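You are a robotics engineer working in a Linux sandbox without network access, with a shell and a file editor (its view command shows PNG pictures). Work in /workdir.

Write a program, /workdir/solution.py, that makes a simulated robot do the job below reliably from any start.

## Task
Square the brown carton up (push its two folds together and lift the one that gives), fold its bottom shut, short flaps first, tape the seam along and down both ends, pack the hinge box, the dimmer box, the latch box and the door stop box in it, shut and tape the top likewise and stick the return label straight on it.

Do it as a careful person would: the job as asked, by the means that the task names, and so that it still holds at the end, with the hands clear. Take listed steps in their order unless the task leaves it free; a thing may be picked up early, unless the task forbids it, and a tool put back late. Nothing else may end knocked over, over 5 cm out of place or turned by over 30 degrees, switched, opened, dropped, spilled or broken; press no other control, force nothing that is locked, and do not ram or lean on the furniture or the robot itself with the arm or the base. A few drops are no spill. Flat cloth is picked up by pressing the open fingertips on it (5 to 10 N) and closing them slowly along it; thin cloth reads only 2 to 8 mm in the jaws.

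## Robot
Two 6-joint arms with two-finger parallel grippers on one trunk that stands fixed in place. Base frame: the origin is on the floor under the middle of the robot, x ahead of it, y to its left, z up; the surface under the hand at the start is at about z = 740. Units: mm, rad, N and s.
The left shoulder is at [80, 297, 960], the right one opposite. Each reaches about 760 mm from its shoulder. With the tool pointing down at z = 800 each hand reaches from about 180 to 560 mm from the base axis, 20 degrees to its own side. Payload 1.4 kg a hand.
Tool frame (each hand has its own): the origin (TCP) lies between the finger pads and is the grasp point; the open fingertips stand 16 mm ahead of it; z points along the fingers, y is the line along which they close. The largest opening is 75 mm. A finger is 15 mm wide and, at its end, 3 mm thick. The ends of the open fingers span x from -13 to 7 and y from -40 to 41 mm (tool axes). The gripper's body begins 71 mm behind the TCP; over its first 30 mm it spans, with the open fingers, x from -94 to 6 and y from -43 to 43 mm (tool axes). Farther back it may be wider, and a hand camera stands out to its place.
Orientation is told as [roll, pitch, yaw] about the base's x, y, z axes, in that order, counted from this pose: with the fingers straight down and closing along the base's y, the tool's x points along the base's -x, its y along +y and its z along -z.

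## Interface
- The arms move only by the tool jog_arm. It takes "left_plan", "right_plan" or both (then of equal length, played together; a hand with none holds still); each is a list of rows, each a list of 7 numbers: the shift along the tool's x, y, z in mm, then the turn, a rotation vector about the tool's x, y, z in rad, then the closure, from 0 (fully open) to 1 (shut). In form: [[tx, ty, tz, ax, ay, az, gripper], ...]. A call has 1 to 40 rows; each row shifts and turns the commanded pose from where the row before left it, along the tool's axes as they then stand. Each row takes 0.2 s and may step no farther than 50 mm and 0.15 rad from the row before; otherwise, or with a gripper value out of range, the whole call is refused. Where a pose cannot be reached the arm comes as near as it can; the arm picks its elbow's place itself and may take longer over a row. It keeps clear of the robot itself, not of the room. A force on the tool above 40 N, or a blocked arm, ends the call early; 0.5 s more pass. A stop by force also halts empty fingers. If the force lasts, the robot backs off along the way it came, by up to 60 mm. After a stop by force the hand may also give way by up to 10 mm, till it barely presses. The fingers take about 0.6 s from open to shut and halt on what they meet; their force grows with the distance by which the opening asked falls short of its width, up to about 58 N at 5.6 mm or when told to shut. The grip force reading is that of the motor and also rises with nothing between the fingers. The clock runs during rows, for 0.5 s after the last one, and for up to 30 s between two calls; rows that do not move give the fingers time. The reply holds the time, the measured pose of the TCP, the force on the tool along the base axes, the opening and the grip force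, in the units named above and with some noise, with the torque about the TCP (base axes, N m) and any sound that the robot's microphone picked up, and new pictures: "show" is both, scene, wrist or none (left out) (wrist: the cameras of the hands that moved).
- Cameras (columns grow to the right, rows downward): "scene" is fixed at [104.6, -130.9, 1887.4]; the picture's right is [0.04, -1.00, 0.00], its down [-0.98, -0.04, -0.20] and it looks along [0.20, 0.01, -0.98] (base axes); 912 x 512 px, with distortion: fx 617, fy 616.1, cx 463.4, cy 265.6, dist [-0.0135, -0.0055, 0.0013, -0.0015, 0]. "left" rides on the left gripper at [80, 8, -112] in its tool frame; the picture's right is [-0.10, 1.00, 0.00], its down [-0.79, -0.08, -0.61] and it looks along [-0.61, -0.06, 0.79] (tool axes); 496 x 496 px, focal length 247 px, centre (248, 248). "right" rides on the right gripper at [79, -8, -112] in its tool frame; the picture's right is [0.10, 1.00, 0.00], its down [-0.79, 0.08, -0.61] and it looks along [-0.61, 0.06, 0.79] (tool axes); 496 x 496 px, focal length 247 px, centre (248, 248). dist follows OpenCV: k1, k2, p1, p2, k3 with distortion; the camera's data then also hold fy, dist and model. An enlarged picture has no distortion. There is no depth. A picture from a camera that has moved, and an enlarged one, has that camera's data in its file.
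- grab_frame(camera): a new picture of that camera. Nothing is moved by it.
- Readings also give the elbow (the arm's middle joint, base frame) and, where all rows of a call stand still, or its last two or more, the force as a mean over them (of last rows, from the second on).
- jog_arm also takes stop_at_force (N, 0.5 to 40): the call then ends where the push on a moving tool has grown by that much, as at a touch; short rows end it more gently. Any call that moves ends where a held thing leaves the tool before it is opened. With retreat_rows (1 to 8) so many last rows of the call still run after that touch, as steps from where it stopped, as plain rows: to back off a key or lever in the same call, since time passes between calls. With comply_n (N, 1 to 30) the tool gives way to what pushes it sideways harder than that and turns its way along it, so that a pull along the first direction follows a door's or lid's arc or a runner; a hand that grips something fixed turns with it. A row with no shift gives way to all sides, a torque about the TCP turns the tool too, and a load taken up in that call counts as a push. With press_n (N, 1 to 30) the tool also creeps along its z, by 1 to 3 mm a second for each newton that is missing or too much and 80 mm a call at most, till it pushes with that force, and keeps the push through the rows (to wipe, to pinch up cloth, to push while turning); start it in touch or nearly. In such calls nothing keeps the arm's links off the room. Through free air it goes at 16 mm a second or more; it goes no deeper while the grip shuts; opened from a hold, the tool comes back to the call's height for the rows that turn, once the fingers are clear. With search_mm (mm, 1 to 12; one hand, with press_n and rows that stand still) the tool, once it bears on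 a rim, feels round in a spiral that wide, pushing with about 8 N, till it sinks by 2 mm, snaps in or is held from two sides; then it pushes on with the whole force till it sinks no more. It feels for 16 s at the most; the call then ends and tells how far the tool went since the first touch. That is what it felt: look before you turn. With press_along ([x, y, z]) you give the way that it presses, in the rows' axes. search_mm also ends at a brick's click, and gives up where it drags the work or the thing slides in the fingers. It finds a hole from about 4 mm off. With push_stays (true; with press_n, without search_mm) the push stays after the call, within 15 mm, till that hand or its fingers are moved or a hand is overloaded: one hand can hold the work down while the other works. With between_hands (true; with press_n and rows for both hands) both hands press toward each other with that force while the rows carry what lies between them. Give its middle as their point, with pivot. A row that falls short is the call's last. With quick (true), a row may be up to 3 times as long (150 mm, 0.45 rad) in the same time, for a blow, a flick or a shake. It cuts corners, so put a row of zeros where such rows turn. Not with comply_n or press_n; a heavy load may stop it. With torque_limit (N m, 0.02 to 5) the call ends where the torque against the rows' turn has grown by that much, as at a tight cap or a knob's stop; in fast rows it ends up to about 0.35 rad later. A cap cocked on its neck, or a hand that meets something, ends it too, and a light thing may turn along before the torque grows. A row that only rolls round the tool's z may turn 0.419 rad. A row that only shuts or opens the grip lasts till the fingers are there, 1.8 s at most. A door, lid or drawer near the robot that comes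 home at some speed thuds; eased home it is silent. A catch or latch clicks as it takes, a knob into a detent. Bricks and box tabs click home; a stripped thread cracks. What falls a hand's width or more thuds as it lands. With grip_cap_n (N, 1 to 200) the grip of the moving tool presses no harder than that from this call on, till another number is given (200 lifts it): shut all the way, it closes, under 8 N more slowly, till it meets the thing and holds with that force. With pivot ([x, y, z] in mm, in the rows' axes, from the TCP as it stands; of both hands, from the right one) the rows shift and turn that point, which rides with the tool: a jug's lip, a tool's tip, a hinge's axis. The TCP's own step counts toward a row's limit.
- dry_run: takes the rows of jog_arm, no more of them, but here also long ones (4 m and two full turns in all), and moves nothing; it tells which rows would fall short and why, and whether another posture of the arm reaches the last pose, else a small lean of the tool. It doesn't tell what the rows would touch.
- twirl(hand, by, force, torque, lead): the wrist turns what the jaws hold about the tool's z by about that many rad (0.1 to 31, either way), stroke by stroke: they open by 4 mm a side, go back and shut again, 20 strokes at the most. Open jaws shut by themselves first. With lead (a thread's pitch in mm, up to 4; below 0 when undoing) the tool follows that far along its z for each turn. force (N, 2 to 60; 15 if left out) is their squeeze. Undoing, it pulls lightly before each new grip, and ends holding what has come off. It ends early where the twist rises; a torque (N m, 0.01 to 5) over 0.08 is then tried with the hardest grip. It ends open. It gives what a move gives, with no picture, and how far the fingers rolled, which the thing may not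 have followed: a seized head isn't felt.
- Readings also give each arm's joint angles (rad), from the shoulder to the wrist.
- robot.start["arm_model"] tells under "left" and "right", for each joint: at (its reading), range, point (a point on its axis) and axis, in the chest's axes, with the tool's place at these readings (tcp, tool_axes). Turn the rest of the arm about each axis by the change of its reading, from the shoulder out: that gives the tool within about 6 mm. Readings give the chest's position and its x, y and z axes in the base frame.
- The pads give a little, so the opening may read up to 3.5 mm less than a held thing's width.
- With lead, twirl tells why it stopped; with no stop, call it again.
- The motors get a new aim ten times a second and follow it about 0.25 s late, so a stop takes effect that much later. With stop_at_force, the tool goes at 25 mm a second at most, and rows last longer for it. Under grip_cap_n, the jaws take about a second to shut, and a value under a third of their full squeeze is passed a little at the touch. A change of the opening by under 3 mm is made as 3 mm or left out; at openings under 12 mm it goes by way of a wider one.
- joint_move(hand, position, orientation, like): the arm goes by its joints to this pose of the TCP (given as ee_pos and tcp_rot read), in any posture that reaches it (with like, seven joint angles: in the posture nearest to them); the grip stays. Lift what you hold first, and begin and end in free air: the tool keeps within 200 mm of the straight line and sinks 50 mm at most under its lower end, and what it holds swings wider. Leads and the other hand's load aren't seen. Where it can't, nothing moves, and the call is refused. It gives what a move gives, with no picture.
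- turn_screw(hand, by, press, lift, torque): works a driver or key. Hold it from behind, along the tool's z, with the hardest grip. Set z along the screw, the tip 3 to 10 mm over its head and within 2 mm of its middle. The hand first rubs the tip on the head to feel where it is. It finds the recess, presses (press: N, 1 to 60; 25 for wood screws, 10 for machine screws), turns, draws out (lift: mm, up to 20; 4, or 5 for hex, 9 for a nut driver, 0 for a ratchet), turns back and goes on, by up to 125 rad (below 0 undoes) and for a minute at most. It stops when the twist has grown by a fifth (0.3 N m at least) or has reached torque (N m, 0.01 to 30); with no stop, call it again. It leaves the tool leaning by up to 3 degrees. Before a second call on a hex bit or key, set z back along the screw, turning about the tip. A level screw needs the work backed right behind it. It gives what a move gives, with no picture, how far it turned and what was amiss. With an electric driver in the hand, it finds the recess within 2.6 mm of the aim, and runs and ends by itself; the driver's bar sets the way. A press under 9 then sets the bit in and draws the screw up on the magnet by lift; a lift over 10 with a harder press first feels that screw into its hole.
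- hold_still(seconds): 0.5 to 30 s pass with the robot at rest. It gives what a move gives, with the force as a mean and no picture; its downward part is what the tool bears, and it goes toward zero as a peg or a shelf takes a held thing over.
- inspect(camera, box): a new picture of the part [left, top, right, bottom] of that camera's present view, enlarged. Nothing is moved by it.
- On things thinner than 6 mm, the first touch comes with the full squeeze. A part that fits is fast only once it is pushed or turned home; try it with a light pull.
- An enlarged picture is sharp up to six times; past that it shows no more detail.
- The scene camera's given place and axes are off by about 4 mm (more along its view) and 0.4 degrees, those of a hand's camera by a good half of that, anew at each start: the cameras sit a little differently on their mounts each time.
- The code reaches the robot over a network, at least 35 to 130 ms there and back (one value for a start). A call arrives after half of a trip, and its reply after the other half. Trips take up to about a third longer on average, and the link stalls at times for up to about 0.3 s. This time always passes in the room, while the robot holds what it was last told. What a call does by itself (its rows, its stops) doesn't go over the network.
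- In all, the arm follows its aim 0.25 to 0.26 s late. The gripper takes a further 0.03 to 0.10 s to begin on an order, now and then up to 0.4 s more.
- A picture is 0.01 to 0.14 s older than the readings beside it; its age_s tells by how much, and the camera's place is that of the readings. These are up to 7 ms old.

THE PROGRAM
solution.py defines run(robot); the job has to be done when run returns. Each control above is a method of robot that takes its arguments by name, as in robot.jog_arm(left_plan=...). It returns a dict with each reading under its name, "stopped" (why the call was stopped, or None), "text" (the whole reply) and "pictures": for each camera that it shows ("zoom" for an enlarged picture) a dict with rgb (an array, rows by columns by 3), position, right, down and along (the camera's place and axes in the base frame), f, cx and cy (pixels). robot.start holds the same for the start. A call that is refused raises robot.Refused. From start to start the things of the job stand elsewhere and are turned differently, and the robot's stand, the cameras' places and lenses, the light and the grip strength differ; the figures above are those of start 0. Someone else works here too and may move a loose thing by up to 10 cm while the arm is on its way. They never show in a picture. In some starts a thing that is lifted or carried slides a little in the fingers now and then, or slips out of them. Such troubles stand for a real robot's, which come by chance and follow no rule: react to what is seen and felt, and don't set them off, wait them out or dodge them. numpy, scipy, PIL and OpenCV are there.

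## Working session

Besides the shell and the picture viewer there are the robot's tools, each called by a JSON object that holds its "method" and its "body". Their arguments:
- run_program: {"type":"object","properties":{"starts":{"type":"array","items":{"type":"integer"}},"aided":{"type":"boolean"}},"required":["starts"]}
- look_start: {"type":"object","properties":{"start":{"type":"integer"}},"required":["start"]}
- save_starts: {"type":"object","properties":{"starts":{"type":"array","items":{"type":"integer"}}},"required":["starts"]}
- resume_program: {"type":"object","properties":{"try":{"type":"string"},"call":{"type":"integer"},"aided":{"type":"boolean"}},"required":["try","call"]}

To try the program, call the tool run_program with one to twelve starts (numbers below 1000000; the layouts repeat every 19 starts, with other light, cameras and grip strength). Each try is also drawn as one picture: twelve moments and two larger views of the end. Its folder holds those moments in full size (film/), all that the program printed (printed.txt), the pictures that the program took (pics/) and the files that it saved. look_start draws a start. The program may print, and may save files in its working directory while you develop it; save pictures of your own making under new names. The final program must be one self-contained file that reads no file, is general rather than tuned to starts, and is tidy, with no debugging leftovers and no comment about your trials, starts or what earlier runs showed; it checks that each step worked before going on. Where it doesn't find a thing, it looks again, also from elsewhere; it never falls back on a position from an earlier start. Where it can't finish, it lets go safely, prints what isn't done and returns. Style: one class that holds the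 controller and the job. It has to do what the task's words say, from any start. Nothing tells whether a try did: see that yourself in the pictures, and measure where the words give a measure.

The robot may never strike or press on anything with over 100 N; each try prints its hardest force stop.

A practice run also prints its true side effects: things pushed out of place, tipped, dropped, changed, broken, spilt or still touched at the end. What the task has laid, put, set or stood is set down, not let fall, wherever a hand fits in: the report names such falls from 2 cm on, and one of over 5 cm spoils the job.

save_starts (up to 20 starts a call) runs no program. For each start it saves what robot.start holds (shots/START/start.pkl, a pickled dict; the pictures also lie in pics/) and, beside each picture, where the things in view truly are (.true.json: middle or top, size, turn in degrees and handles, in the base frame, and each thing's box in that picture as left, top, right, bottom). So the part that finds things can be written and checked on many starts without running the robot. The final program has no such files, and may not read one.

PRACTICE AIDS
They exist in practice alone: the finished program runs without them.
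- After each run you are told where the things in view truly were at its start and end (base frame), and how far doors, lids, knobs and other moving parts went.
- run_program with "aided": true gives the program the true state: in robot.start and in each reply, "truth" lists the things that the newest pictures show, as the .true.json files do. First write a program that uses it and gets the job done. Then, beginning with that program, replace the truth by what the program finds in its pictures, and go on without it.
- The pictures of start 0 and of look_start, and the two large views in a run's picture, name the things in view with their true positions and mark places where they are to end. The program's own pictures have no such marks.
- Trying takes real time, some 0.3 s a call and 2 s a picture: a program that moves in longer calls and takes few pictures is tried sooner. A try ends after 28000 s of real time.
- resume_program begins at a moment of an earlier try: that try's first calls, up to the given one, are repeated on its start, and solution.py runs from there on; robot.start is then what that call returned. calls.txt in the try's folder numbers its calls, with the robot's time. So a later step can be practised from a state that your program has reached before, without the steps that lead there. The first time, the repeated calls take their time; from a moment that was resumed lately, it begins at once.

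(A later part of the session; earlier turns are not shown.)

```bash
cd /workdir && cat src/00_geometry.py src/05_space.py src/10_motion.py
```

```text
import re
from itertools import product

import cv2
import numpy as np
from scipy import sparse
from scipy.optimize import least_squares
from scipy.spatial.distance import cdist
from scipy.spatial.transform import Rotation

HANDS = ("left", "right")
SIDE = {"left": 1, "right": -1}
OTHER = {"left": "right", "right": "left"}
DOWN = np.diag([-1.0, 1.0, -1.0])
UP = np.array([0.0, 0.0, 1.0])
LIMITS = np.array([[-2.58309, 3.01942], [-1.53589, 2.05949], [0.03491, 3.05433],
                   [-1.53589, 1.53589], [0.03491, 3.10669], [-2.05949, 2.05949]])
STIFFNESS = np.array([80.0, 80.0, 80.0, 10.5, 10.5, 10.0])  # N m / rad
TABLE = 740.0
SHOULDER = np.array([60.0, 300.0, TABLE])  # where the left arm's first axis meets the table's plane


def vec(*v):
    return np.array(v[0] if len(v) == 1 else v, float)


def unit(v):
    v = np.asarray(v, float)
    return v / np.linalg.norm(v, axis=-1, keepdims=True)


def norm(v):
    return np.linalg.norm(v, axis=-1)


def rot(v):
    """Rotation matrix of a rotation vector."""
    return cv2.Rodrigues(np.asarray(v, float))[0]


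def log(R):
    return Rotation.from_matrix(R).as_rotvec()


def rx(deg):
    return rot([np.radians(deg), 0, 0])


def ry(deg):
    return rot([0, np.radians(deg), 0])


def rz(deg):
    return rot([0, 0, np.radians(deg)])


def sin(deg):
    return np.sin(np.radians(deg))


def cos(deg):
    return np.cos(np.radians(deg))


def heading(v):
    return np.degrees(np.arctan2(v[1], v[0]))


def wrap(deg, period=360.0):
    return (deg + period / 2) % period - period / 2


def ramp(value, low, high):
    return np.clip((value - low) / (high - low), 0, 1)


def axes(z, x=None, y=None):
    """Tool axes with z as given and x (or y) as near as can be to the one given."""
    z = unit(z)
    if x is None:
        x = np.cross(y, z)
    x = unit(vec(x) - z * np.dot(x, z))
    return np.column_stack([x, np.cross(z, x), z])


def pointing(bearing, dip, roll=0.0):
    """Tool axes with the fingers toward a bearing, dipped below the level and rolled (0: camera underneath)."""
    return rz(bearing) @ ry(dip - 90) @ DOWN @ rz(roll)


class Pose:
    """A rigid placement: origin p and axes R. As a hand's goal it may hold a push (force, and torque about p)."""

    def __init__(self, p=(0, 0, 0), R=np.eye(3), push=np.zeros(6)):
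        self.p, self.R, self.push = vec(p), vec(R), push

    def __call__(self, *points):
        return vec(*points) @ self.R.T + self.p

    def __matmul__(self, other):
        return Pose(self(other.p), self.R @ other.R)

    def __add__(self, shift):
        return Pose(self.p + vec(shift), self.R, self.push)

    def __sub__(self, shift):
        return self + -vec(shift)

    def inv(self):
        return Pose(-self.R.T @ self.p, self.R.T)

    def ahead(self, mm):
        return Pose(self(0, 0, mm), self.R)

    def pushing(self, force, point=None):
        lever = np.zeros(3) if point is None else (vec(point) - self.p) / 1000
        return Pose(self.p, self.R, np.r_[force, np.cross(lever, force)])

    def toward(self, other, t):
        return Pose(self.p + t * (other.p - self.p), self.R @ rot(t * log(self.R.T @ other.R)),
                    self.push + t * (other.push - self.push))

    def yaw(self):
        return heading(self.R[:, 0])

    def off(self, other, length):
        """How far a thing of some half length lies from another placement."""
        return max(norm(self(x, 0, 0) - other(x, 0, 0)) for x in (-length, length))


def tip_at(point, R):
    """The tool's pose with its fingertips at a point."""
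    return Pose(point, R).ahead(-16)


def forward(hand, q):
    """The tool's pose at these joint angles."""
    s = SIDE[hand]
    fore = q[1] + q[2] - np.pi / 2
    pitch = fore + q[3]
    r = 20 + 264 * np.sin(q[1]) + 245 * np.cos(fore) + 60 * np.sin(fore) + 74 * np.cos(pitch)
    z = 264 * np.cos(q[1]) - 245 * np.sin(fore) + 60 * np.cos(fore) - 74 * np.sin(pitch)
    base = rot([0, 0, -s * q[0]])
    R = base @ rot([0, pitch - np.pi / 2, 0]) @ rot([s * (q[4] - np.pi / 2), 0, 0]) @ DOWN @ rot([0, 0, -s * q[5]])
    return Pose(vec(60, 300 * s, 960) + base @ vec(r, 0, z) + R @ vec(44, 0, 166.25), R)


def inverse(hand, pose):
    """Joint angles for a tool pose, and the least room to a limit in degrees (below 0: out of reach)."""
    s = SIDE[hand]
    d = pose(-44, 0, -166.25) - vec(60, 300 * s, 960)
    azimuth = np.arctan2(d[1], d[0])
    local = rot([0, 0, -azimuth]) @ pose.R
    pitch = np.arctan2(-local[2, 2], local[0, 2])
    pitch += 2 * np.pi * (pitch < -2.0)
    lean = np.arcsin(np.clip(local[1, 2], -1, 1))
    u, v = np.hypot(d[0], d[1]) - 20 - 74 * np.cos(pitch), d[2] + 74 * np.sin(pitch)
    upper, fore, span = 264.0, np.hypot(245, 60), np.hypot(u, v)
    bend = np.arccos(np.clip((span ** 2 - upper ** 2 - fore ** 2) / (2 * upper * fore), -1, 1))
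    shoulder = np.arctan2(u, v) - np.arctan2(fore * np.sin(bend), upper + fore * np.cos(bend))
    elbow = bend + np.arctan2(60, 245)
    rest = (rot([0, pitch - np.pi / 2, 0]) @ rot([lean, 0, 0]) @ DOWN).T @ local
    q = vec(-s * azimuth, shoulder, elbow, pitch - shoulder - elbow + np.pi / 2, np.pi / 2 + s * lean,
            -s * np.arctan2(rest[1, 0], rest[0, 0]))
    room = np.degrees(np.minimum(q - LIMITS[:, 0], LIMITS[:, 1] - q)).min()
    return q, min(room, upper + fore - span)


def jacobian(hand, q):
    """Tool speed (m) and spin for each joint's speed."""
    a = forward(hand, q)
    columns = []
    for step in np.eye(6) * 1e-5:
        b = forward(hand, q + step)
        spin = b.R @ a.R.T
        columns.append(np.r_[(b.p - a.p) / 1000, spin[2, 1], spin[0, 2], spin[1, 0]] / 1e-5)
    return np.column_stack(columns)


class Failed(Exception):
    """A step of the job could not be done."""



class Block:
    """A box-shaped body: the pose of its middle, its size and, if it is to be known by that, its colour."""

    def __init__(self, pose, size, colour=""):
        self.pose, self.size, self.colour = pose, vec(size), colour

    def corners(self):
        return self.pose(vec(list(product((-0.5, 0.5), repeat=3))) * self.size)

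    def balls(self, radius=8.0, step=22.0):
        """Balls that fill it."""
        radius = min(radius, self.size.min() / 2)
        grid = product(*[np.linspace(radius - s / 2, s / 2 - radius, int(np.ceil((s - 2 * radius) / step)) + 1) for s in self.size])
        return placed(self.pose, vec([(*point, radius) for point in grid]))


def chain(a, b, count):
    """Balls (x, y, z, radius) in a row."""
    return np.linspace(a, b, count)


FINGER = np.vstack([chain((4, 1.5, 13, 3), (3, 3, -6, 4), 4), chain((-5, 1.5, 13, 3), (-17, 3, -6, 4), 4),
                    chain((1, 5, -16, 6), (-3, 11, -50, 11), 4), chain((-28, 5, -16, 6), (-84, 11, -52, 11), 6),
                    chain((-18, 8, -32, 9), (-44, 11, -50, 11), 2)])
PALM = np.vstack([chain((-80, y, -76, 19), (0, y, -76, 19), 4) for y in (-28, 0, 28)]
                 + [chain((-44, 0, -108, 31), (-44, 0, -166, 34), 3), chain((0, 0, -122, 9), (66, 0, -122, 9), 5),
                    [(89, 0, -122, 23)]])


def placed(pose, balls):
    return np.c_[pose(balls[:, :3]), balls[:, 3]]


def arm_balls(hand, q, opening, held=None):
    """Balls that cover the fingers, the hand, the arm and what it holds."""
    tool = forward(hand, q)
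    finger = FINGER + (0, opening / 2, 0, 0)
    out, up = vec(np.cos(q[0]), -SIDE[hand] * np.sin(q[0]), 0), vec(0, 0, 1)
    fore = q[1] + q[2] - np.pi / 2
    along, over = [(out * np.cos(a) - up * np.sin(a)) for a in (fore + q[3], fore + q[3] - np.pi / 2)]
    shoulder = vec(60, 300 * SIDE[hand], 960) + 20 * out
    elbow = shoulder + 264 * (out * np.sin(q[1]) + up * np.cos(q[1]))
    wrist = tool(-44, 0, -166.25)
    joint = wrist - 74 * along
    return np.vstack([placed(tool, np.vstack([finger, finger * (1, -1, 1, 1), PALM] + ([] if held is None else [held]))),
                      [np.r_[wrist + 50 * over, 42], np.r_[wrist - 40 * along + 35 * over, 32]],
                      chain(np.r_[joint, 42], np.r_[joint - 245 * (out * np.cos(fore) - up * np.sin(fore)), 44], 6),
                      chain(np.r_[elbow, 52], np.r_[0.5 * (elbow + shoulder), 46], 3)])


def distance(balls, blocks):
    """The least gap between balls and blocks."""
    if not blocks:
        return 999.0
    local = (balls[None, :, :3] - vec([b.pose.p for b in blocks])[:, None]) @ vec([b.pose.R for b in blocks])
    beyond = np.abs(local) - vec([b.size for b in blocks])[:, None] / 2
    return (norm(np.maximum(beyond, 0)) + np.minimum(beyond.max(2), 0) - balls[:, 3]).min()


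def ball_distance(a, b):
    return (cdist(a[:, :3], b[:, :3]) - a[:, 3:] - b[:, 3]).min()


def spot_at(x, y, yaw):
    """A place on the table."""
    return Pose((x, y, TABLE), rz(yaw))


class Carton:
    """The carton on a spot of the table, standing with its middle at some height or (without one) lying with its upper
    end toward the robot. It is square at 90 degrees. Its own axes: x across, y along the seam, z toward the upper end.
    Walls and flaps are counted +y, -y (short), +x, -x (long); a flap's angle tells how far it is folded in."""

    WIDTH, LENGTH, BOARD, FLAP, SHORT, LONG = 170.0, 240.0, 3.5, 85.0, 47.0, 50.5
    HALF = vec(WIDTH / 2 + BOARD, LENGTH / 2 + BOARD, LONG + BOARD / 2)
    ON_FLAPS, ON_BOTTOM = LONG + FLAP, HALF[2]

    def __init__(self, spot, height=None, square=90.0, upper=(0, 0, 0, 0), lower=(0, 0, 0, 0)):
        self.spot, self.height, self.square, self.upper, self.lower = spot, height, square, vec(upper), vec(lower)
        if height is None:
            self.pose = spot @ Pose(vec(0, -self.WIDTH * cos(square), 2 * self.BOARD + self.WIDTH * sin(square)) / 2, ry(-90))
        else:
            self.pose = spot + height * UP

    def moved(self, spot, square=None):
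        return Carton(spot, self.height, square or self.square, self.upper, self.lower)

    def wall(self, k):
        """The pose of a wall's middle (x outward), its width and half its height."""
        side, board = 1 - 2 * (k % 2), Pose((self.BOARD / 2, 0, 0))
        if k < 2:
            return self.pose @ Pose((0, side * self.LENGTH / 2, 0), rz(self.square - 90 + side * 90)) @ board, self.WIDTH, self.SHORT
        middle = side * self.WIDTH / 2 * vec(sin(self.square), -cos(self.square), 0)
        return self.pose @ Pose(middle, rz(90 - side * 90)) @ board, self.LENGTH, self.LONG

    def flap(self, k, end=1, angle=None):
        """The pose of a flap's hinge: x out of its outer face, z from the hinge to its edge."""
        wall, _, half = self.wall(k)
        angle = (self.upper if end > 0 else self.lower)[k] if angle is None else angle
        return wall @ Pose((0, 0, end * half), rx(90 - 90 * end) @ ry(-angle))

    def blocks(self):
        """The four walls, the upper flaps and the lower flaps."""
        walls = [self.wall(k) for k in range(4)]
        return ([Block(pose, (self.BOARD, width, 2 * half), "card") for pose, width, half in walls]
                + [Block(self.flap(k, end).ahead(self.FLAP / 2), (self.BOARD, 160 if k < 2 else 240, self.FLAP), "card")
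                   for end in (1, -1) for k in range(4)])


class Gun:
    """The tape gun. Its frame lies in the roller: x away from the handle, y to the roll's side, z up when it lies."""

    ROLLER = 12.0
    LYING = Pose((105, -60, 29))  # from the spot under its roll
    FOREHAND = LYING @ Pose((-205, 34, -3), ry(-25) @ DOWN)
    BACKHAND = LYING @ Pose((-184, 34, -3), ry(-15) @ rz(180) @ DOWN)
    BALLS = np.vstack([chain((-280, 34, 0, 16), (-176, 34, 0, 16), 6), chain((0, 0, -16, 13), (0, 0, 16, 13), 3), [(-35, 20, 0, 27)],
                       [(-107 + 27 * cos(a), 60 + 27 * sin(a), 0, 29) for a in range(0, 360, 60)]])

    @staticmethod
    def blocks(place):
        return [Block(place @ Pose(middle), size) for middle, size in
                (((-230, 34, 0), (128, 24, 30)), ((-107, 60, 0), (104, 104, 58)), ((-22, 10, 0), (68, 44, 54)))]

    @staticmethod
    def parts(place):
        """The handle, the tape on its way to the roller, the roll and its hub, as they look."""
        return [Block(place @ Pose((-229, 34, 0)), (128, 24, 30), "red"), Block(place @ Pose((-34, 39, 0), rz(-62)), (102, 1, 48), "tape")] + [
            Block(place @ Pose((-105, 60, 0), rz(turn)), (across, across * 0.158, height), colour)
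            for across, height, colour in ((106, 48, "tape"), (71, 49, "red")) for turn in range(0, 180, 18)]

    @staticmethod
    def upright(tilt):
        """Its axes when it is drawn along +y with the handle leaning ahead."""
        return rx(-tilt) @ vec((0, 0, -1), (0, -1, 0), (-1, 0, 0))


class Shape:
    """How a thing looks, what room it takes and how it is carried, all from its spot on the table. Its patch (colour, height
    and size) gives it away, and it is gripped across its first part."""

    def __init__(self, looks, patch, yaws, room=None, balls=None, weight=1.5, middle=(0, 0, 15), squeeze=22):
        self.looks, self.patch, self.yaws, self.room = looks, patch, yaws, room or looks
        self.balls = looks[0].balls(14) if balls is None else balls
        self.width, self.weight, self.middle, self.squeeze = looks[0].size[1], weight, middle, squeeze

    def parts(self, spot):
        return [Block(spot @ b.pose, b.size, b.colour) for b in self.looks]

    def blocks(self, spot):
        return [Block(spot @ b.pose, b.size) for b in self.room]


def box_shapes(size, colour):
    """A box lying flat, on its side and on its end."""
    return [Shape([Block(Pose((0, 0, size[c] / 2)), (size[a], size[b], size[c]), colour)], (colour, size[c] / 2, 70), range(0, 180, 36))
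            for a, b, c in ((0, 1, 2), (0, 2, 1), (1, 2, 0))]


def leaflet(thickness):
    return [Block(Pose((-67, 0, 0), ry(26.8)) @ Pose((thickness / 2, 0, 148.5)), (thickness, 420, 297), "white")]


BOXES = {"hinge box": box_shapes((95, 52, 28), "blue"), "dimmer box": box_shapes((100, 54, 38), "green"),
         "latch box": box_shapes((90, 45, 32), "red"), "door stop box": box_shapes((85, 50, 34), "yellow")}
LABEL = Block(Pose((0, 0, 75)), (114, 76, 1), "white")
SHAPES = {"leaflet": [Shape(leaflet(1), ("white", 133, 200), (0, -30, 30), leaflet(40))],
          "gun": [Shape(Gun.parts(Gun.LYING), ("tape", 30, 110), range(0, 360, 45), Gun.blocks(Gun.LYING),
                        placed(Gun.LYING, Gun.BALLS), 3.4, (-20, -15, 29), 200)],
          "label": [Shape([LABEL, Block(Pose((26, 0, 37)), (118, 120, 74))], ("white", 75, 90), (0, -30, 30))], **BOXES,
          "carton": [Shape(Carton(Pose(), None, 2).blocks(), ("card", 5, 220), (0, -30, 30))]}


class Job:
    """The controller of the two arms and the packing job."""

    def __init__(self, robot):
        self.robot = robot
        self.last = robot.start
        self.offset = {h: np.zeros(6) for h in HANDS}
        self.lens_error = {c: Pose() for c in HANDS + ("scene",)}
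        self.scene = View("scene", robot.start["pictures"]["scene"])
        self.lens = {h: View(h, robot.start["pictures"][h]) for h in HANDS}
        self.mount = {h: self.read(h).inv() @ self.lens[h].told for h in HANDS}
        self.sent = {h: self.read(h) for h in HANDS}
        self.goal = dict(self.sent)
        self.load = {h: None for h in HANDS}
        self.grip = {h: 0.0 for h in HANDS}
        self.held = {h: None for h in HANDS}
        self.carried = {h: None for h in HANDS}
        self.hold = {}
        self.extra = {h: np.zeros(3) for h in HANDS}
        self.point = {h: vec(0, 0, 16) for h in HANDS}
        self.things, self.spots, self.shape, self.grey = {}, {}, {}, {}
        self.carton, self.guesses, self.seen_at = None, [], None

    # ---- poses: "read" is what the motors tell, all others are corrected by the joint offsets

    def read(self, hand):
        return Pose(self.last[hand + "_ee_pos"], Rotation.from_euler("xyz", self.last[hand + "_tcp_rot"]).as_matrix() @ DOWN)

    def corrected(self, hand, pose):
        return forward(hand, inverse(hand, pose)[0] + self.offset[hand])

    def at(self, hand):
        return self.corrected(hand, self.read(hand))

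    def aim(self, hand):
        return self.goal[hand]

    def give(self, hand, pose):
        """How far the soft joints yield to the pose's push and to the weight in the hand."""
        push = pose.push
        if self.load[hand] is not None:
            weight, middle = self.load[hand]
            push = push + pose.pushing((0, 0, weight), pose(middle)).push
        return jacobian(hand, inverse(hand, pose)[0]).T @ push / STIFFNESS if push.any() else np.zeros(6)

    def spring(self, hand, point):
        """The arm's stiffness (N/mm, a matrix) at a point that rides with the tool."""
        pose = self.aim(hand)
        J = vec([pose.pushing(f, point).push for f in np.eye(3)]) @ jacobian(hand, inverse(hand, pose)[0])
        return np.linalg.inv(1000 * (J / STIFFNESS) @ J.T + 0.3 * np.eye(3))

    def room(self, hand, pose):
        """Least distance to a joint limit (degrees) or to the end of the reach (mm)."""
        q, room = inverse(hand, pose)
        q = q - self.offset[hand]
        return min(room + 3 * (room > 3), np.degrees(np.minimum(q - LIMITS[:, 0], LIMITS[:, 1] - q)).min())

    def force(self, hand):
        return vec(self.last[hand + "_force"])

    def width(self, hand):
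        return float(self.last[hand + "_grip_width"])

    # ---- motion

    def row(self, hand, pose, closure):
        """The row that leads from the pose last sent to this one."""
        self.goal[hand], self.grip[hand] = pose, closure
        q = inverse(hand, pose)[0] - self.offset[hand] + self.give(hand, pose)
        step = self.sent[hand].inv() @ forward(hand, np.clip(q, LIMITS[:, 0] + 0.005, LIMITS[:, 1] - 0.005))
        shift, turn = step.p, log(step.R)
        scale = 1 / max(1.0, norm(shift) / 49.5, norm(turn) / 0.149)
        self.sent[hand] = self.sent[hand] @ Pose(shift * scale, rot(turn * scale))
        return [round(float(v), 6) for v in np.r_[shift * scale, turn * scale, closure]]

    def play(self, plans, **options):
        """Play lists of (pose, closure), one a row. Returns False if the motion was stopped or fell short."""
        count, first = max(len(plan) for plan in plans.values()), 0
        while first < count:
            rows, passed = {hand: [] for hand in plans}, {hand: [] for hand in plans}
            for (hand, plan), i in product(plans.items(), range(first, min(count, first + 40))):
                rows[hand].append(self.row(hand, *plan[min(i, len(plan) - 1)]))
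                passed[hand].append((self.sent[hand], self.goal[hand]))
            self.last = self.robot.jog_arm(**{hand + "_plan": rows[hand] for hand in plans}, **options)
            short = dict(re.findall(r"(left|right) hand out of reach[^:]*: row (\d+)", self.last["text"]))
            if not self.last["stopped"] and not short:
                first += 40
                continue
            stopped = self.last["stopped"] or ""
            pressing = {h: self.goal[h] for h in HANDS if h not in plans and self.goal[h].push.any()}
            for hand in HANDS:
                if stopped or hand in short:
                    self.sent[hand], self.goal[hand] = self.read(hand), self.at(hand)
                elif hand in plans:
                    self.sent[hand], self.goal[hand] = passed[hand][int(short[OTHER[hand]]) - 1]
            if stopped and pressing:
                self.move(**pressing)
            slip = re.search(r"row (\d+).*held thing left", stopped)
            if not slip or any(self.held[hand] is not None for hand in plans):
                return False
            first += max(1, int(slip[1]))  # card that yields between the fingers is no lost load
        return True

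    def move(self, left=None, right=None, speed=150.0, spin=35.0, grip=None, rest=0, joints=False, **options):
        """Move through poses on straight lines (or by the joints), at mm/s and degrees/s."""
        ways = {h: w if isinstance(w, list) else [w] for h, w in (("left", left), ("right", right)) if w is not None}
        now = {h: self.aim(h) for h in ways}
        closure = {h: self.grip[h] if grip is None else grip.get(h, self.grip[h]) if isinstance(grip, dict) else grip for h in ways}
        plans = {h: [] for h in ways}
        for i in range(max(len(w) for w in ways.values())):
            goal = {h: w[min(i, len(w) - 1)] for h, w in ways.items()}
            seconds = 0.0
            for h in ways:
                probe = [self.between(h, now[h], goal[h], t, joints) for t in np.linspace(0, 1, 7 if joints else 2)]
                seconds = max(seconds, norm(goal[h].push[:3] - now[h].push[:3]) / 10)
                for a, b in zip(probe, probe[1:]):
                    part = max(norm(b.p - a.p) / speed, np.degrees(norm(log(a.R.T @ b.R))) / spin)
                    seconds = max(seconds, part * (len(probe) - 1))
            count = max(1, int(np.ceil(seconds / 0.2 - 0.05)))
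            for h in ways:
                plans[h] += [(self.between(h, now[h], goal[h], k / count, joints), closure[h]) for k in range(1, count + 1)]
            now = goal
        return self.play({h: plan + plan[-1:] * rest for h, plan in plans.items()}, **options)

    @staticmethod
    def between(hand, a, b, t, joints):
        if not joints:
            return a.toward(b, t)
        pose = forward(hand, (1 - t) * inverse(hand, a)[0] + t * inverse(hand, b)[0])
        return Pose(pose.p, pose.R, a.push + t * (b.push - a.push))

    def go(self, hand, way, **options):
        return self.move(**{hand: way}, **options)

    def jaws(self, hand, opening, rest=3, **options):
        """Set the opening in mm."""
        return self.go(hand, self.aim(hand), grip=float(np.clip(1 - opening / 75, 0, 1)), rest=rest, **options)

    def settle(self, within=0.8, tries=3, **goals):
        """Move to poses in free air, and take out what the joints' friction leaves over."""
        sent = dict(goals)
        self.move(**sent, speed=60, rest=1)
        for _ in range(tries):
            misses = {h: goals[h].p - self.at(h).p for h in goals}
            if max(norm(m) for m in misses.values()) < within:
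                break
            sent = {h: sent[h] + 0.8 * np.clip(misses[h], -8, 8) for h in goals}
            self.move(**sent, speed=60, rest=1)
        return {h: sent[h].p - goals[h].p for h in goals}

    def firm(self, cap=7.0, free=None, **options):
        """One short move in contact. What it falls short by adds to the push of the next, which makes the arms stiff.
        Along a hand's free direction the push stays as given."""
        goals = {h: options.pop(h) for h in HANDS if h in options}
        pushed = {h: Pose(g.p, g.R, g.push + g.pushing(self.extra[h], g(self.point[h])).push) for h, g in goals.items()}
        done = self.move(**pushed, **{"speed": 60, **options})
        for hand, goal in goals.items():
            point = goal(self.point[hand])
            keep = np.eye(3) - (np.outer(free[hand], free[hand]) if free and hand in free else 0)
            more = keep @ self.spring(hand, point) @ keep @ (point - self.at(hand)(self.point[hand]))
            extra = self.extra[hand] + 0.6 * more
            self.extra[hand] = extra * min(1.0, cap / (norm(extra) + 1e-6))
        return done

    def ease(self, *hands):
        for hand in hands or HANDS:
            self.extra[hand] = np.zeros(3)

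    @staticmethod
    def need(condition, trouble):
        if not condition:
            raise Failed(trouble)

    def on_track(self, *hands, within=18.0):
        for hand in hands:
            point = self.point[hand]
            self.need(norm(self.at(hand)(point) - self.aim(hand)(point)) < within, "the %s hand was held back" % hand)
```

```bash
cd /workdir && cat src/07_vision.py src/12_planning.py src/22_seeing.py
```

```text
COLOURS = {"card": (30, 20, 0.21), "tape": (31, 12, 0.55), "red": (0, 16, 0.3), "yellow": (50, 11, 0.4), "green": (130, 45, 0.16),
           "blue": (220, 30, 0.25)}  # hue, its spread and least saturation, with the table's grey for white


def cast(origin, rays, blocks):
    """How far each ray runs to each block (9999 where it misses)."""
    R, half = vec([b.pose.R for b in blocks]), vec([b.size for b in blocks])[:, None] / 2
    start, pace = (origin - vec([b.pose.p for b in blocks]))[:, None] @ R, 1 / (rays @ R + 1e-12)
    enter, leave = (-start * pace - half * abs(pace)).max(2), (-start * pace + half * abs(pace)).min(2)
    return np.where((enter < leave) & (enter > 0), enter, 9999)


def edge_points(parts):
    """Points along the edges of blocks: each one's block, its place in the block's axes and the edge's axis."""
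    step = max(b.size.max() for b in parts) / 14
    found = []
    for n, axis in product(range(len(parts)), range(3)):
        count = round(parts[n].size[axis] / step)
        found += [np.r_[n, np.roll(((i + 0.5) / count - 0.5, a, b), axis) * parts[n].size, np.eye(3)[axis]]
                  for i, a, b in product(range(count), (-0.5, 0.5), (-0.5, 0.5))]
    found = vec(found)
    return found[:, 0].astype(int), found[:, 1:4], found[:, 4:]


class View:
    """A picture with the place and lens of its camera."""

    def __init__(self, name, picture):
        self.name, self.rgb = name, picture["rgb"]
        R = np.column_stack([picture[k] for k in ("right", "down", "along")])
        self.told = self.pose = Pose(picture["position"], Rotation.from_matrix(R).as_matrix())
        self.f = vec(picture["f"], picture.get("fy") or picture["f"])
        self.c = vec(picture["cx"], picture["cy"])
        self.dist = None if picture.get("dist") is None else vec(picture["dist"])
        self.size = vec(self.rgb.shape[1], self.rgb.shape[0])
        self.hands = self.balls = self.grey = self.grid = self.arm_depth = self.depth = None
        self.maps, self.strain = {}, 0.5

    def project(self, points):
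        """Pixels (from the picture's corner) of points; those behind the camera land far outside."""
        d = (np.asarray(points, float) - self.pose.p) @ self.pose.R
        depth = np.maximum(d[..., 2], 1e-3)
        x, y = np.clip(d[..., 0] / depth, -50, 50), np.clip(d[..., 1] / depth, -50, 50)
        if self.dist is not None:
            k1, k2, p1, p2, k3 = self.dist
            r2 = np.minimum(x * x + y * y, 2.0)
            k = 1 + r2 * (k1 + r2 * (k2 + r2 * k3))
            x, y = x * k + 2 * p1 * x * y + p2 * (r2 + 2 * x * x), y * k + p1 * (r2 + 2 * y * y) + 2 * p2 * x * y
        return np.stack([x, y], -1) * self.f + self.c

    def rays(self, pixels):
        """Unit rays through pixels, in the camera's axes."""
        xy = (np.atleast_2d(pixels) - self.c) / self.f
        if self.dist is not None:
            xy = cv2.undistortPoints(xy[:, None], np.eye(3), self.dist)[:, 0]
        return unit(np.c_[xy, np.ones(len(xy))])

    def inside(self, pixels, border=2):
        return ((pixels > border) & (pixels < self.size - border)).all(-1)

    def sample(self, pixels, image):
        uv = (pixels * image.shape[1] / self.size[0] - 0.5).astype(np.float32)
        return cv2.remap(image, uv[..., 0], uv[..., 1], cv2.INTER_LINEAR, borderMode=cv2.BORDER_REPLICATE)

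    def screen(self, blocks):
        """Note how far the camera sees in each direction before the arms or these blocks are in the way."""
        if self.arm_depth is None:
            columns, rows = np.int32(self.size * 112 / self.size[1])
            self.grid = self.rays((np.mgrid[:rows, :columns][::-1].reshape(2, -1).T + 0.5) * self.size / (columns, rows)) @ self.pose.R.T
            balls = self.balls - np.r_[self.pose.p, -2]
            balls = balls[norm(balls[:, :3]) > balls[:, 3] + 25]
            ahead = self.grid @ balls[:, :3].T
            hit = ahead > np.sqrt(norm(balls[:, :3]) ** 2 - balls[:, 3] ** 2)
            self.arm_depth = np.where(hit, ahead - balls[:, 3], 9999).min(1).reshape(rows, columns)
        depth = np.minimum(self.arm_depth, cast(self.pose.p, self.grid, blocks).min(0).reshape(self.arm_depth.shape))
        self.depth = cv2.erode(np.float32(depth), np.ones((3, 3)))
        return self

    def sees(self, points):
        """The pixels of points (rows by columns of them), and which of them are in sight."""
        pixels = self.project(points)
        return pixels, self.inside(pixels) & (self.sample(pixels, self.depth) > norm(points - self.pose.p) - 8)

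    def likeness(self, colour):
        """How much each pixel is of a colour, from 0 to 1. Print that the colour surrounds counts with it."""
        if colour not in self.maps:
            hue, depth, light = cv2.split(cv2.cvtColor(np.float32(cv2.GaussianBlur(self.rgb, (0, 0), 0.7) / self.grey), cv2.COLOR_RGB2HSV))
            if colour == "white":
                like = ramp(light, 1.2, 1.6) * ramp(depth, 0.28, 0.14)
            else:
                middle, spread, least = COLOURS[colour]
                like = ramp(depth, least - 0.08, least + 0.08) * ramp(abs(wrap(hue - middle)), 1.2 * spread, 0.8 * spread) * ramp(light, 0.1, 0.22)
            like = np.float32(like)
            if colour not in ("card", "tape"):
                patches = cv2.findContours(np.uint8(like > 0.5), cv2.RETR_EXTERNAL, cv2.CHAIN_APPROX_SIMPLE)[0]
                filled = np.zeros_like(like)
                for patch in patches:
                    cv2.fillPoly(filled, [patch if colour == "white" else cv2.convexHull(patch)], 1)
                like = np.maximum(like, cv2.erode(filled, np.ones((3, 3))))
            self.maps[colour] = like
        return self.maps[colour]

    def outline(self, parts, edges, reach):
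        """Hold the outline of coloured blocks against the picture. For each edge point on it: the point's number, the way
        outward, how far that way the colour ends (mm), how clearly it does, and how much colour lies within the point."""
        owner, local, along = edges
        R, middle = vec([b.pose.R for b in parts])[owner], vec([b.pose.p for b in parts])[owner]
        points = np.einsum("nij,nj->ni", R, local) + middle
        facing = (np.einsum("nji,nj->ni", R, self.pose.p - points) * local > 0) & (along == 0)
        k = np.flatnonzero((facing.sum(1) == 1) & self.sees(points[None])[1][0])
        out = unit(np.cross(np.einsum("nij,nj->ni", R[k], along[k]), points[k] - self.pose.p))
        out *= np.sign(np.sum(out * (points[k] - middle[k]), 1))[:, None]
        colours = np.array([b.colour for b in parts] + [""])
        first = [np.vstack([cast(self.pose.p, unit(points[k] + mm * out - self.pose.p), parts), np.full(len(k), 9000)]).argmin(0) for mm in (-0.3, 3, 11)]
        own = colours[owner[k]]
        keep = (own != "") & (colours[first[0]] == own) & (colours[first[1]] != own) & (colours[first[2]] != own)
        k, out, own = k[keep], out[keep], own[keep]
        if not len(k):
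            return k, out, *np.zeros((3, 0))
        steps = np.linspace(-1, 1, 20) * (reach + 2 * norm(points[k] - self.pose.p) / self.f[0])[:, None]
        pixels, seen = self.sees(points[k, None] + steps[..., None] * out[:, None])
        like = sum((own == colour)[:, None] * self.sample(pixels, self.likeness(colour)) for colour in set(own))
        gain = np.cumsum(seen * (like - 0.5), 1)
        top = gain[:, :-1].max(1)
        belief = np.exp(3 * (gain[:, :-1] - top[:, None]))
        end = np.sum(belief * (steps[:, 1:] + steps[:, :-1]), 1) / belief.sum(1) / 2
        return k, out, end, ramp(np.minimum(top, top - gain[:, -1]), 0.2, 1.5), like[:, :5].mean(1)


def fit(views, model, seeds, spread, reach=30):
    """Fit a model (numbers to coloured blocks) to pictures, each of which may be a little off. Gives the numbers that fit
    best, from the best of the seeds, and the share of the model's outline that the pictures bear out."""
    edges, count = edge_points(model(vec(seeds[0]))), len(spread)

    def places(x):
        parts = model(x)
        return np.einsum("nij,nj->ni", vec([b.pose.R for b in parts])[edges[0]], edges[1]) + vec([b.pose.p for b in parts])[edges[0]]

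    def improve(x, seed, reach):
        parts, points = model(x[:count]), places(x[:count])
        slopes = np.stack([places(x[:count] + step) - points for step in np.eye(count) * 0.1], -1) * 10
        A, b, borne, total = np.diag(spread ** -2), (seed - x) / spread ** 2, 0.0, 0.1
        for n, view in enumerate(views):
            own = np.r_[:count, count + 3 * n + np.arange(3)]
            k, out, end, clear, filled = view.outline([Block(p.pose + x[own[-3:]], p.size, p.colour) for p in parts], edges, reach)
            far = norm(points[k] - view.pose.p)
            doubt = 0.8 + far * (0.5 / view.f[0] + (0.0012 if view.name == "scene" else 0.002))
            trust = clear / (1 + end ** 2 / (doubt ** 2 + reach ** 2 / 3))
            J, weight = np.c_[np.einsum("ni,nij->nj", out, slopes[k]), out], trust / doubt ** 2 / 4
            A[np.ix_(own, own)] += J.T * weight @ J
            b[own] += J.T @ (weight * end)
            borne += np.sum((trust + filled / 2 - 0.5) / doubt)
            total += np.sum((1 - 0.7 * filled * (1 - clear)) / doubt)
        return x + np.linalg.solve(A, b), seed, borne / (total + 2)

    spread = np.r_[spread, np.repeat([view.strain + norm(view.pose.p - places(vec(seeds[0])).mean(0)) / 280 for view in views], 3)]
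    tries = [(np.r_[seed, np.zeros(3 * len(views))],) * 3 for seed in seeds]
    for n, reach in enumerate([reach, *np.geomspace(reach, 3, 7)]):
        tries = sorted((improve(x, seed, reach) for x, seed, _ in tries), key=lambda t: -t[2])[:max(2, 96 >> n)]
    return tries[0][0][:count], tries[0][2]


    # ---- keeping clear of things

    def blocks(self, *without):
        found = {"table": [Block(Pose((0, 0, TABLE - 50)), (4000, 4000, 100))],
                 "trunk": [Block(Pose((-20, 0, 885)), (360, 820, 30)), Block(Pose((-50, 0, 1400)), (70, 70, 1000))],
                 "carton": self.carton.blocks() if self.carton else [], **self.things}
        return [block for name, blocks in found.items() if name not in without for block in blocks]

    def balls(self, hand, pose=None, opening=None):
        q = pose if isinstance(pose, np.ndarray) else inverse(hand, pose or self.aim(hand))[0]
        if opening is None:
            opening = max(self.width(hand), 75 * (1 - self.grip[hand]))
        return arm_balls(hand, q, opening, self.held[hand])

    def rate(self, hand, way, blocks, opening=None, other=None, touching=0, enough=15.0, beat=-999.0):
        """The least of joint room (degrees) and clearance (mm) along a way. Blocks may be given pose by pose."""
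        worst = enough
        for pose in way:
            worst = min(worst, self.room(hand, pose))
            if worst <= beat:
                return worst
        for i, pose in enumerate(way):
            balls = self.balls(hand, pose, opening)
            if touching:
                balls = balls[norm(balls[:, :3] - pose(0, 0, 16)) > touching]
            worst = min(worst, distance(balls, blocks[i] if isinstance(blocks[0], list) else blocks),
                        999 if other is None else ball_distance(balls, other) - 18)
            if worst <= beat:
                break
        return worst

    def choose(self, hand, make, options, blocks, opening=None, other=None, touching=0, enough=15.0, least=0.0, what="the work"):
        """The first of the options whose way is rated high enough, or else the best."""
        option, rating = self.best(options, lambda o, beat: self.rate(hand, make(*o), blocks, opening, other, touching, enough, beat), enough)
        self.need(rating >= least, "the %s hand has no room for %s" % (hand, what))
        return option

    def raised(self, hand, up):
        """The hand's pose with the fingertips higher up, pitched outward as far as the reach asks."""
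        pose = self.aim(hand)
        across = unit(np.cross(pose.p - (60, 300 * SIDE[hand], 0), UP))
        poses = (tip_at(pose(0, 0, 16) + up * UP, rot(across * np.radians(pitch)) @ pose.R) for pitch in range(0, 46, 3))
        return self.best(poses, lambda p, _: self.room(hand, p), 5)[0]

    def route(self, hand, goal, blocks, opening=None):
        """Joint angles to pass through on a free way to the goal (two random trees, then short cuts)."""
        other = self.balls(OTHER[hand])
        ends = [inverse(hand, pose)[0] for pose in (self.aim(hand), goal)]
        low, high = LIMITS[:, 0] + self.offset[hand] + 0.04, LIMITS[:, 1] + self.offset[hand] - 0.04

        def gap(balls):
            return min(distance(balls, blocks), ball_distance(balls, other) - 18)

        end_balls = [self.balls(hand, q, opening) for q in ends]
        end_gaps = [gap(balls) - 2 for balls in end_balls]

        def free(a, b):
            t = 0.0
            while t < 1:
                balls = self.balls(hand, a + t * (b - a), opening)
                needed = min([20.0] + [g + 0.1 * norm(balls - e).max() for g, e in zip(end_gaps, end_balls)])
                spare = gap(balls) - needed
                if spare < 0:
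                    return False
                t += (0.8 * spare + 6) / (100 * norm(self.balls(hand, a + (t + 0.01) * (b - a), opening) - balls).max() + 1e-6)
            return True

        if free(*ends):
            return ends[1:]
        random = np.random.default_rng(0)
        trees = [[[q]] for q in ends]
        for attempt in range(1500):
            own, far = trees[attempt % 2], trees[1 - attempt % 2]
            wish = ends[0] + random.uniform(0, 1, 6) * (ends[1] - ends[0]) + random.normal(0, 0.3 + attempt / 2000, 6)
            branch = min(own, key=lambda b: norm(b[-1] - wish))
            step = np.clip(wish, low, high) - branch[-1]
            q = branch[-1] + step * min(1.0, random.uniform(0.1, 0.9) / norm(step))
            if not free(q, branch[-1]):
                continue
            own.append(branch + [q])
            meeting = min(far, key=lambda b: norm(b[-1] - q))
            if free(q, meeting[-1]):
                path = (own[-1] + meeting[::-1])[::1 - 2 * (attempt % 2)]
                for _ in range(40):
                    i, j = sorted(random.choice(len(path) - 1, 2, replace=False))
                    a, b = [path[k] + random.uniform() * (path[k + 1] - path[k]) for k in (i, j)]
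                    if free(a, b):
                        path = path[:i + 1] + [a, b] + path[j + 1:]
                corners = [0]
                while corners[-1] < len(path) - 1:
                    i = corners[-1]
                    corners.append(next(j for j in range(len(path) - 1, i, -1) if j == i + 1 or free(path[i], path[j])))
                return [path[i] for i in corners[1:]]
        raise Failed("no free way for the %s arm" % hand)

    def travel(self, hand, goal, opening=None, blocks=None, speed=220.0):
        """Bring a hand to a pose through free air, around what stands in the way."""
        if goal.off(self.aim(hand), 100) < 0.5 and (opening is None or abs(1 - opening / 75 - self.grip[hand]) < 0.01):
            return
        widest = None if opening is None else max(opening, self.width(hand))
        way = [forward(hand, q) for q in self.route(hand, goal, self.blocks() if blocks is None else blocks, widest)]
        if not self.go(hand, [pose for pose in way for _ in range(2)], joints=True, speed=speed, spin=40,
                       grip=None if opening is None else 1 - opening / 75):
            raise Failed("the %s arm was stopped on its way" % hand)

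    def travel_both(self, **goals):
        """Bring hands to their (pose, opening), in an order in which neither is in the other's way."""
        gaps = {h: ball_distance(self.balls(h, *goals[h]), self.balls(OTHER[h])) for h in goals}
        first = max(goals, key=gaps.get)
        if gaps[first] < 35:
            self.watch(OTHER[first], self.carton.pose.p)
        for hand in sorted(goals, key=gaps.get, reverse=True):
            self.travel(hand, *goals[hand])

    def approach_carton(self, **goals):
        """Bring hands to their (pose, opening) at the carton, and see that it is still where it was. Gives it as seen from there."""
        self.travel_both(**goals)
        was = self.carton
        self.need(self.find_carton() < 14, "the carton was moved")
        seen = self.carton
        self.put_carton(was)
        self.travel_both(**goals)
        return seen

    def watch(self, hand, point, turn=0, facing=None):
        """Take a hand out of the way, with its camera turned to a point: from the side that a wall is facing, or else so
        that the scene camera sees the point too."""
        side, eye = SIDE[hand], self.scene.pose.p
        sight = [Block(Pose(point + t * (eye - point), axes(eye - point, x=(1, 0, 0))), (330 * (1 - t), 330 * (1 - t), 150)) for t in (0.1, 0.25, 0.4, 0.55)]
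        blocks, other = self.blocks(), self.balls(OTHER[hand])

        def pose(height, azimuth, radius, roll):
            wrist = vec(60, 300 * side, height) + rz(side * (azimuth + turn)) @ vec(radius, 0, 0)
            aim = unit(point - wrist)
            return Pose(wrist, pointing(heading(aim), -np.degrees(np.arcsin(aim[2])), side * roll)) @ Pose((44, 0, 166))

        def rating(goal, beat):
            if self.rate(hand, [goal], blocks, 75, other, enough=40, beat=5) <= 5 or distance(self.balls(hand, goal, 75), blocks) < 30:
                return -900.0
            return distance(self.balls(hand, goal, 75), sight) if facing is None else unit((goal @ self.mount[hand]).p - point) @ facing - 0.45

        options = product((1170, 1110), (5, 25, -15, 50), (250, 320, 200)) if facing is None else product((1100, 1030), (0, 12), (300, 450, 520, 550))
        goal, _ = self.best((pose(*o) for o in options), rating, 0)
        if norm(goal.p - self.aim(hand).p) > 25:
            self.travel(hand, goal, 75)


    # ---- seeing

    def views_of(self, point, radius, cameras=("scene", "left", "right")):
        """Enlarged pictures round a point, from those cameras that have it in view."""
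        views = []
        for camera in cameras:
            whole = self.scene if camera == "scene" else self.lens[camera]
            if camera != "scene":
                whole.pose = self.at(camera) @ self.mount[camera]
            middle = whole.project(point)
            if whole.inside(middle, -40):
                half = radius * whole.f[0] / max(radius, (point - whole.pose.p) @ whole.pose.R[:, 2])
                box = np.r_[np.maximum(middle - half, 0), np.minimum(middle + half, whole.size)]
                views.append(self.look(camera, box if (box[2:] - box[:2]).max() < 0.85 * whole.size[0] else None))
        return views

    def screened(self, views, *without):
        """The views, knowing what the arms and the known things hide in them."""
        for view in views:
            if view.balls is None:
                arms = {h: arm_balls(h, inverse(h, read)[0] + self.offset[h], width) for h, (read, width) in view.hands.items()}
                view.balls = np.vstack([*arms.values(), *[chain(arms[h][-1], (70, 300 * SIDE[h], 940, 55), 4) for h in HANDS]])
            view.grey = self.grey.get(view.name)
        return [view.screen(self.blocks("table", *without)) for view in views]

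    def learn_grey(self, views):
        """The colour of the table in each camera."""
        table = np.stack(np.meshgrid(np.arange(260, 620, 12), np.arange(-460, 500, 12), TABLE), -1)[:, :, 0]
        for name in ("scene",) + HANDS:
            found = np.vstack([v.sample(v.sees(table)[0], v.rgb)[v.sees(table)[1]] for v in self.screened(views) if v.name == name])
            self.grey[name] = np.median(found[np.ptp(found, axis=1) < 0.3 * found.max(1)], 0)

    @staticmethod
    def hints(views, colour, height, across, near, within):
        """Places where the cameras agree on a patch of a colour, at some height and of some size."""
        steps = np.arange(-within, within + 1, 8)
        grid = np.stack(np.meshgrid(near[0] + steps[abs(steps) < 560], near[1] + steps, TABLE + height), -1)[:, :, 0]
        like, count = 0.0, 0.7
        for view in views:
            pixels, seen = view.sees(grid)
            like, count = like + seen * view.sample(pixels, view.likeness(colour)), count + seen
        heat = cv2.GaussianBlur(like / count, (0, 0), across / 28) - 0.7 * cv2.GaussianBlur(like / count, (0, 0), across / 10)
        peaks = heat == cv2.dilate(heat, np.ones((across // 8 | 1,) * 2))
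        return grid[peaks][np.argsort(-heat[peaks])[:3], :2]

    def search(self, name, views, near=(400, 0), within=760):
        """Fit a thing to the views, near where it was (within 0) or farther round. It is noted if they bear it out."""
        views, found = self.screened(views, name), []

        def spot(x):
            return spot_at(*x) + 2 * Carton.BOARD * self.in_carton(x) * UP

        for shape in SHAPES[name] if within else [self.shape[name]]:
            if within:
                seeds = [(*place, yaw) for place in self.hints(views, *shape.patch, near, within) for yaw in shape.yaws]
            else:
                seeds = [(*near[:2], self.spots[name].yaw())]
            found.append((*fit(views, lambda x: shape.parts(spot(x)), seeds, (40, 40, 30), max(30, shape.patch[2] / 3)), shape))
            if found[-1][1] > 0.5:
                break
        x, score, shape = max(found, key=lambda f: f[1])
        self.note("search", name, within, x, score * 100)
        if score > (0.28 if within else 0.36):
            self.put(name, spot(x), shape)
            return True
        return False

    def put(self, name, spot, shape=None):
        self.spots[name], self.shape[name] = spot, shape or self.shape[name]
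        if name == "carton":
            self.carton = Carton(spot, None, 2)
        else:
            self.things[name] = self.shape[name].blocks(spot)

    def look_round(self, point, radius):
        """Pictures of a place from several sides, taken with the hands that are free."""
        views, free = [], [h for h in HANDS if self.held[h] is None and not self.aim(h).push.any()]
        for turn in (25, 0):
            for hand in free:
                self.watch(hand, point, turn)
            views += self.views_of(point, radius)
        return views

    def find(self, name):
        """Look for a thing where it was last seen, then round about, then from elsewhere. Tells how far it has moved."""
        was, radius = self.spots[name], 80 + self.shape[name].patch[2]
        self.need(self.search(name, self.views_of(was.p, radius), was.p, 0) or self.search(name, self.views_of(was.p, radius + 120), was.p, 160)
                  or self.search(name, self.look_round(was.p, 600)), "the %s is not to be seen" % name)
        return self.spots[name].off(was, radius / 3)

    def find_all(self, views):
        self.learn_grey(views)
        for name in SHAPES:
            for y in (0, -300, 300, None):
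                if self.search(name, views):
                    break
                self.need(y is not None, "the %s is not to be seen" % name)
                views += self.look_round(vec(450, y, TABLE), 600)
        self.homes = dict(self.spots)
        self.table = cv2.convexHull(np.float32(np.vstack([b.corners() for b in self.blocks("table", "trunk")])[:, :2]))

    def find_carton(self, views=None):
        """Measure where the carton is, how square, and which of the guesses holds. Tells how far it has moved."""
        def measure(guess, ring):
            here = vec(*guess.spot.p[:2], guess.spot.yaw(), guess.square)
            loose = 15 if guess.square > 10 and max(*guess.upper, *guess.lower) < 70 else 0.2
            seeds = [here + (x, y, 0, 0) for x, y in product(60 * np.arange(-ring, ring + 1), repeat=2)]
            x, score = fit(views, lambda x: guess.moved(spot_at(*x[:3]), x[3]).blocks(), seeds, (40, 40, 20, loose))
            self.note("carton", ring, x, score * 100)
            return guess.moved(spot_at(*x[:3]), max(x[3], 2)), score

        was = self.carton
        for ring in (0, 1, 2):
            views = self.screened(self.look_round(was.pose.p, 380) if ring == 2 else views or self.views_of(was.pose.p, 260), "carton")
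            carton, score = max((measure(guess, ring) for guess in [was] + self.guesses), key=lambda found: found[1])
            if score > 0.48 - 0.05 * ring:
                self.put_carton(carton)
                self.guesses = []
                return carton.spot.off(was.spot, 100)
        raise Failed("the carton is not to be seen")

    def see_carton(self):
        """The carton as it is seen with both hands out of the way."""
        if self.seen_at != self.last["time"]:
            for hand in HANDS:
                self.watch(hand, self.carton.pose.p)
            self.find_carton()
            self.seen_at = self.last["time"]
        return self.carton

    def find_held(self, hand):
        """Measure how a thing sits in the hand."""
        name, tool, hold = self.carried[hand], self.at(hand), self.hold[hand]
        views = self.screened(self.views_of((tool @ hold.inv())(0, 0, 25), 50 + self.shape[name].patch[2]))

        def held(x):
            return hold @ Pose(x[:3], rot(np.radians(x[3:])))

        x, score = fit(views, lambda x: self.shape[name].parts(tool @ held(x).inv()), [(0, 0, 0, 0, pitch, 0) for pitch in (0, -8, 8)],
                       (8, 1.5, 6, 1.5, 8, 1.5), 16)
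        self.note("held", x, score * 100)
        self.need(score > 0.25 and self.still_holds(hand), "the %s is not seen in the hand" % name)
        self.carry(hand, name, held(x))
```

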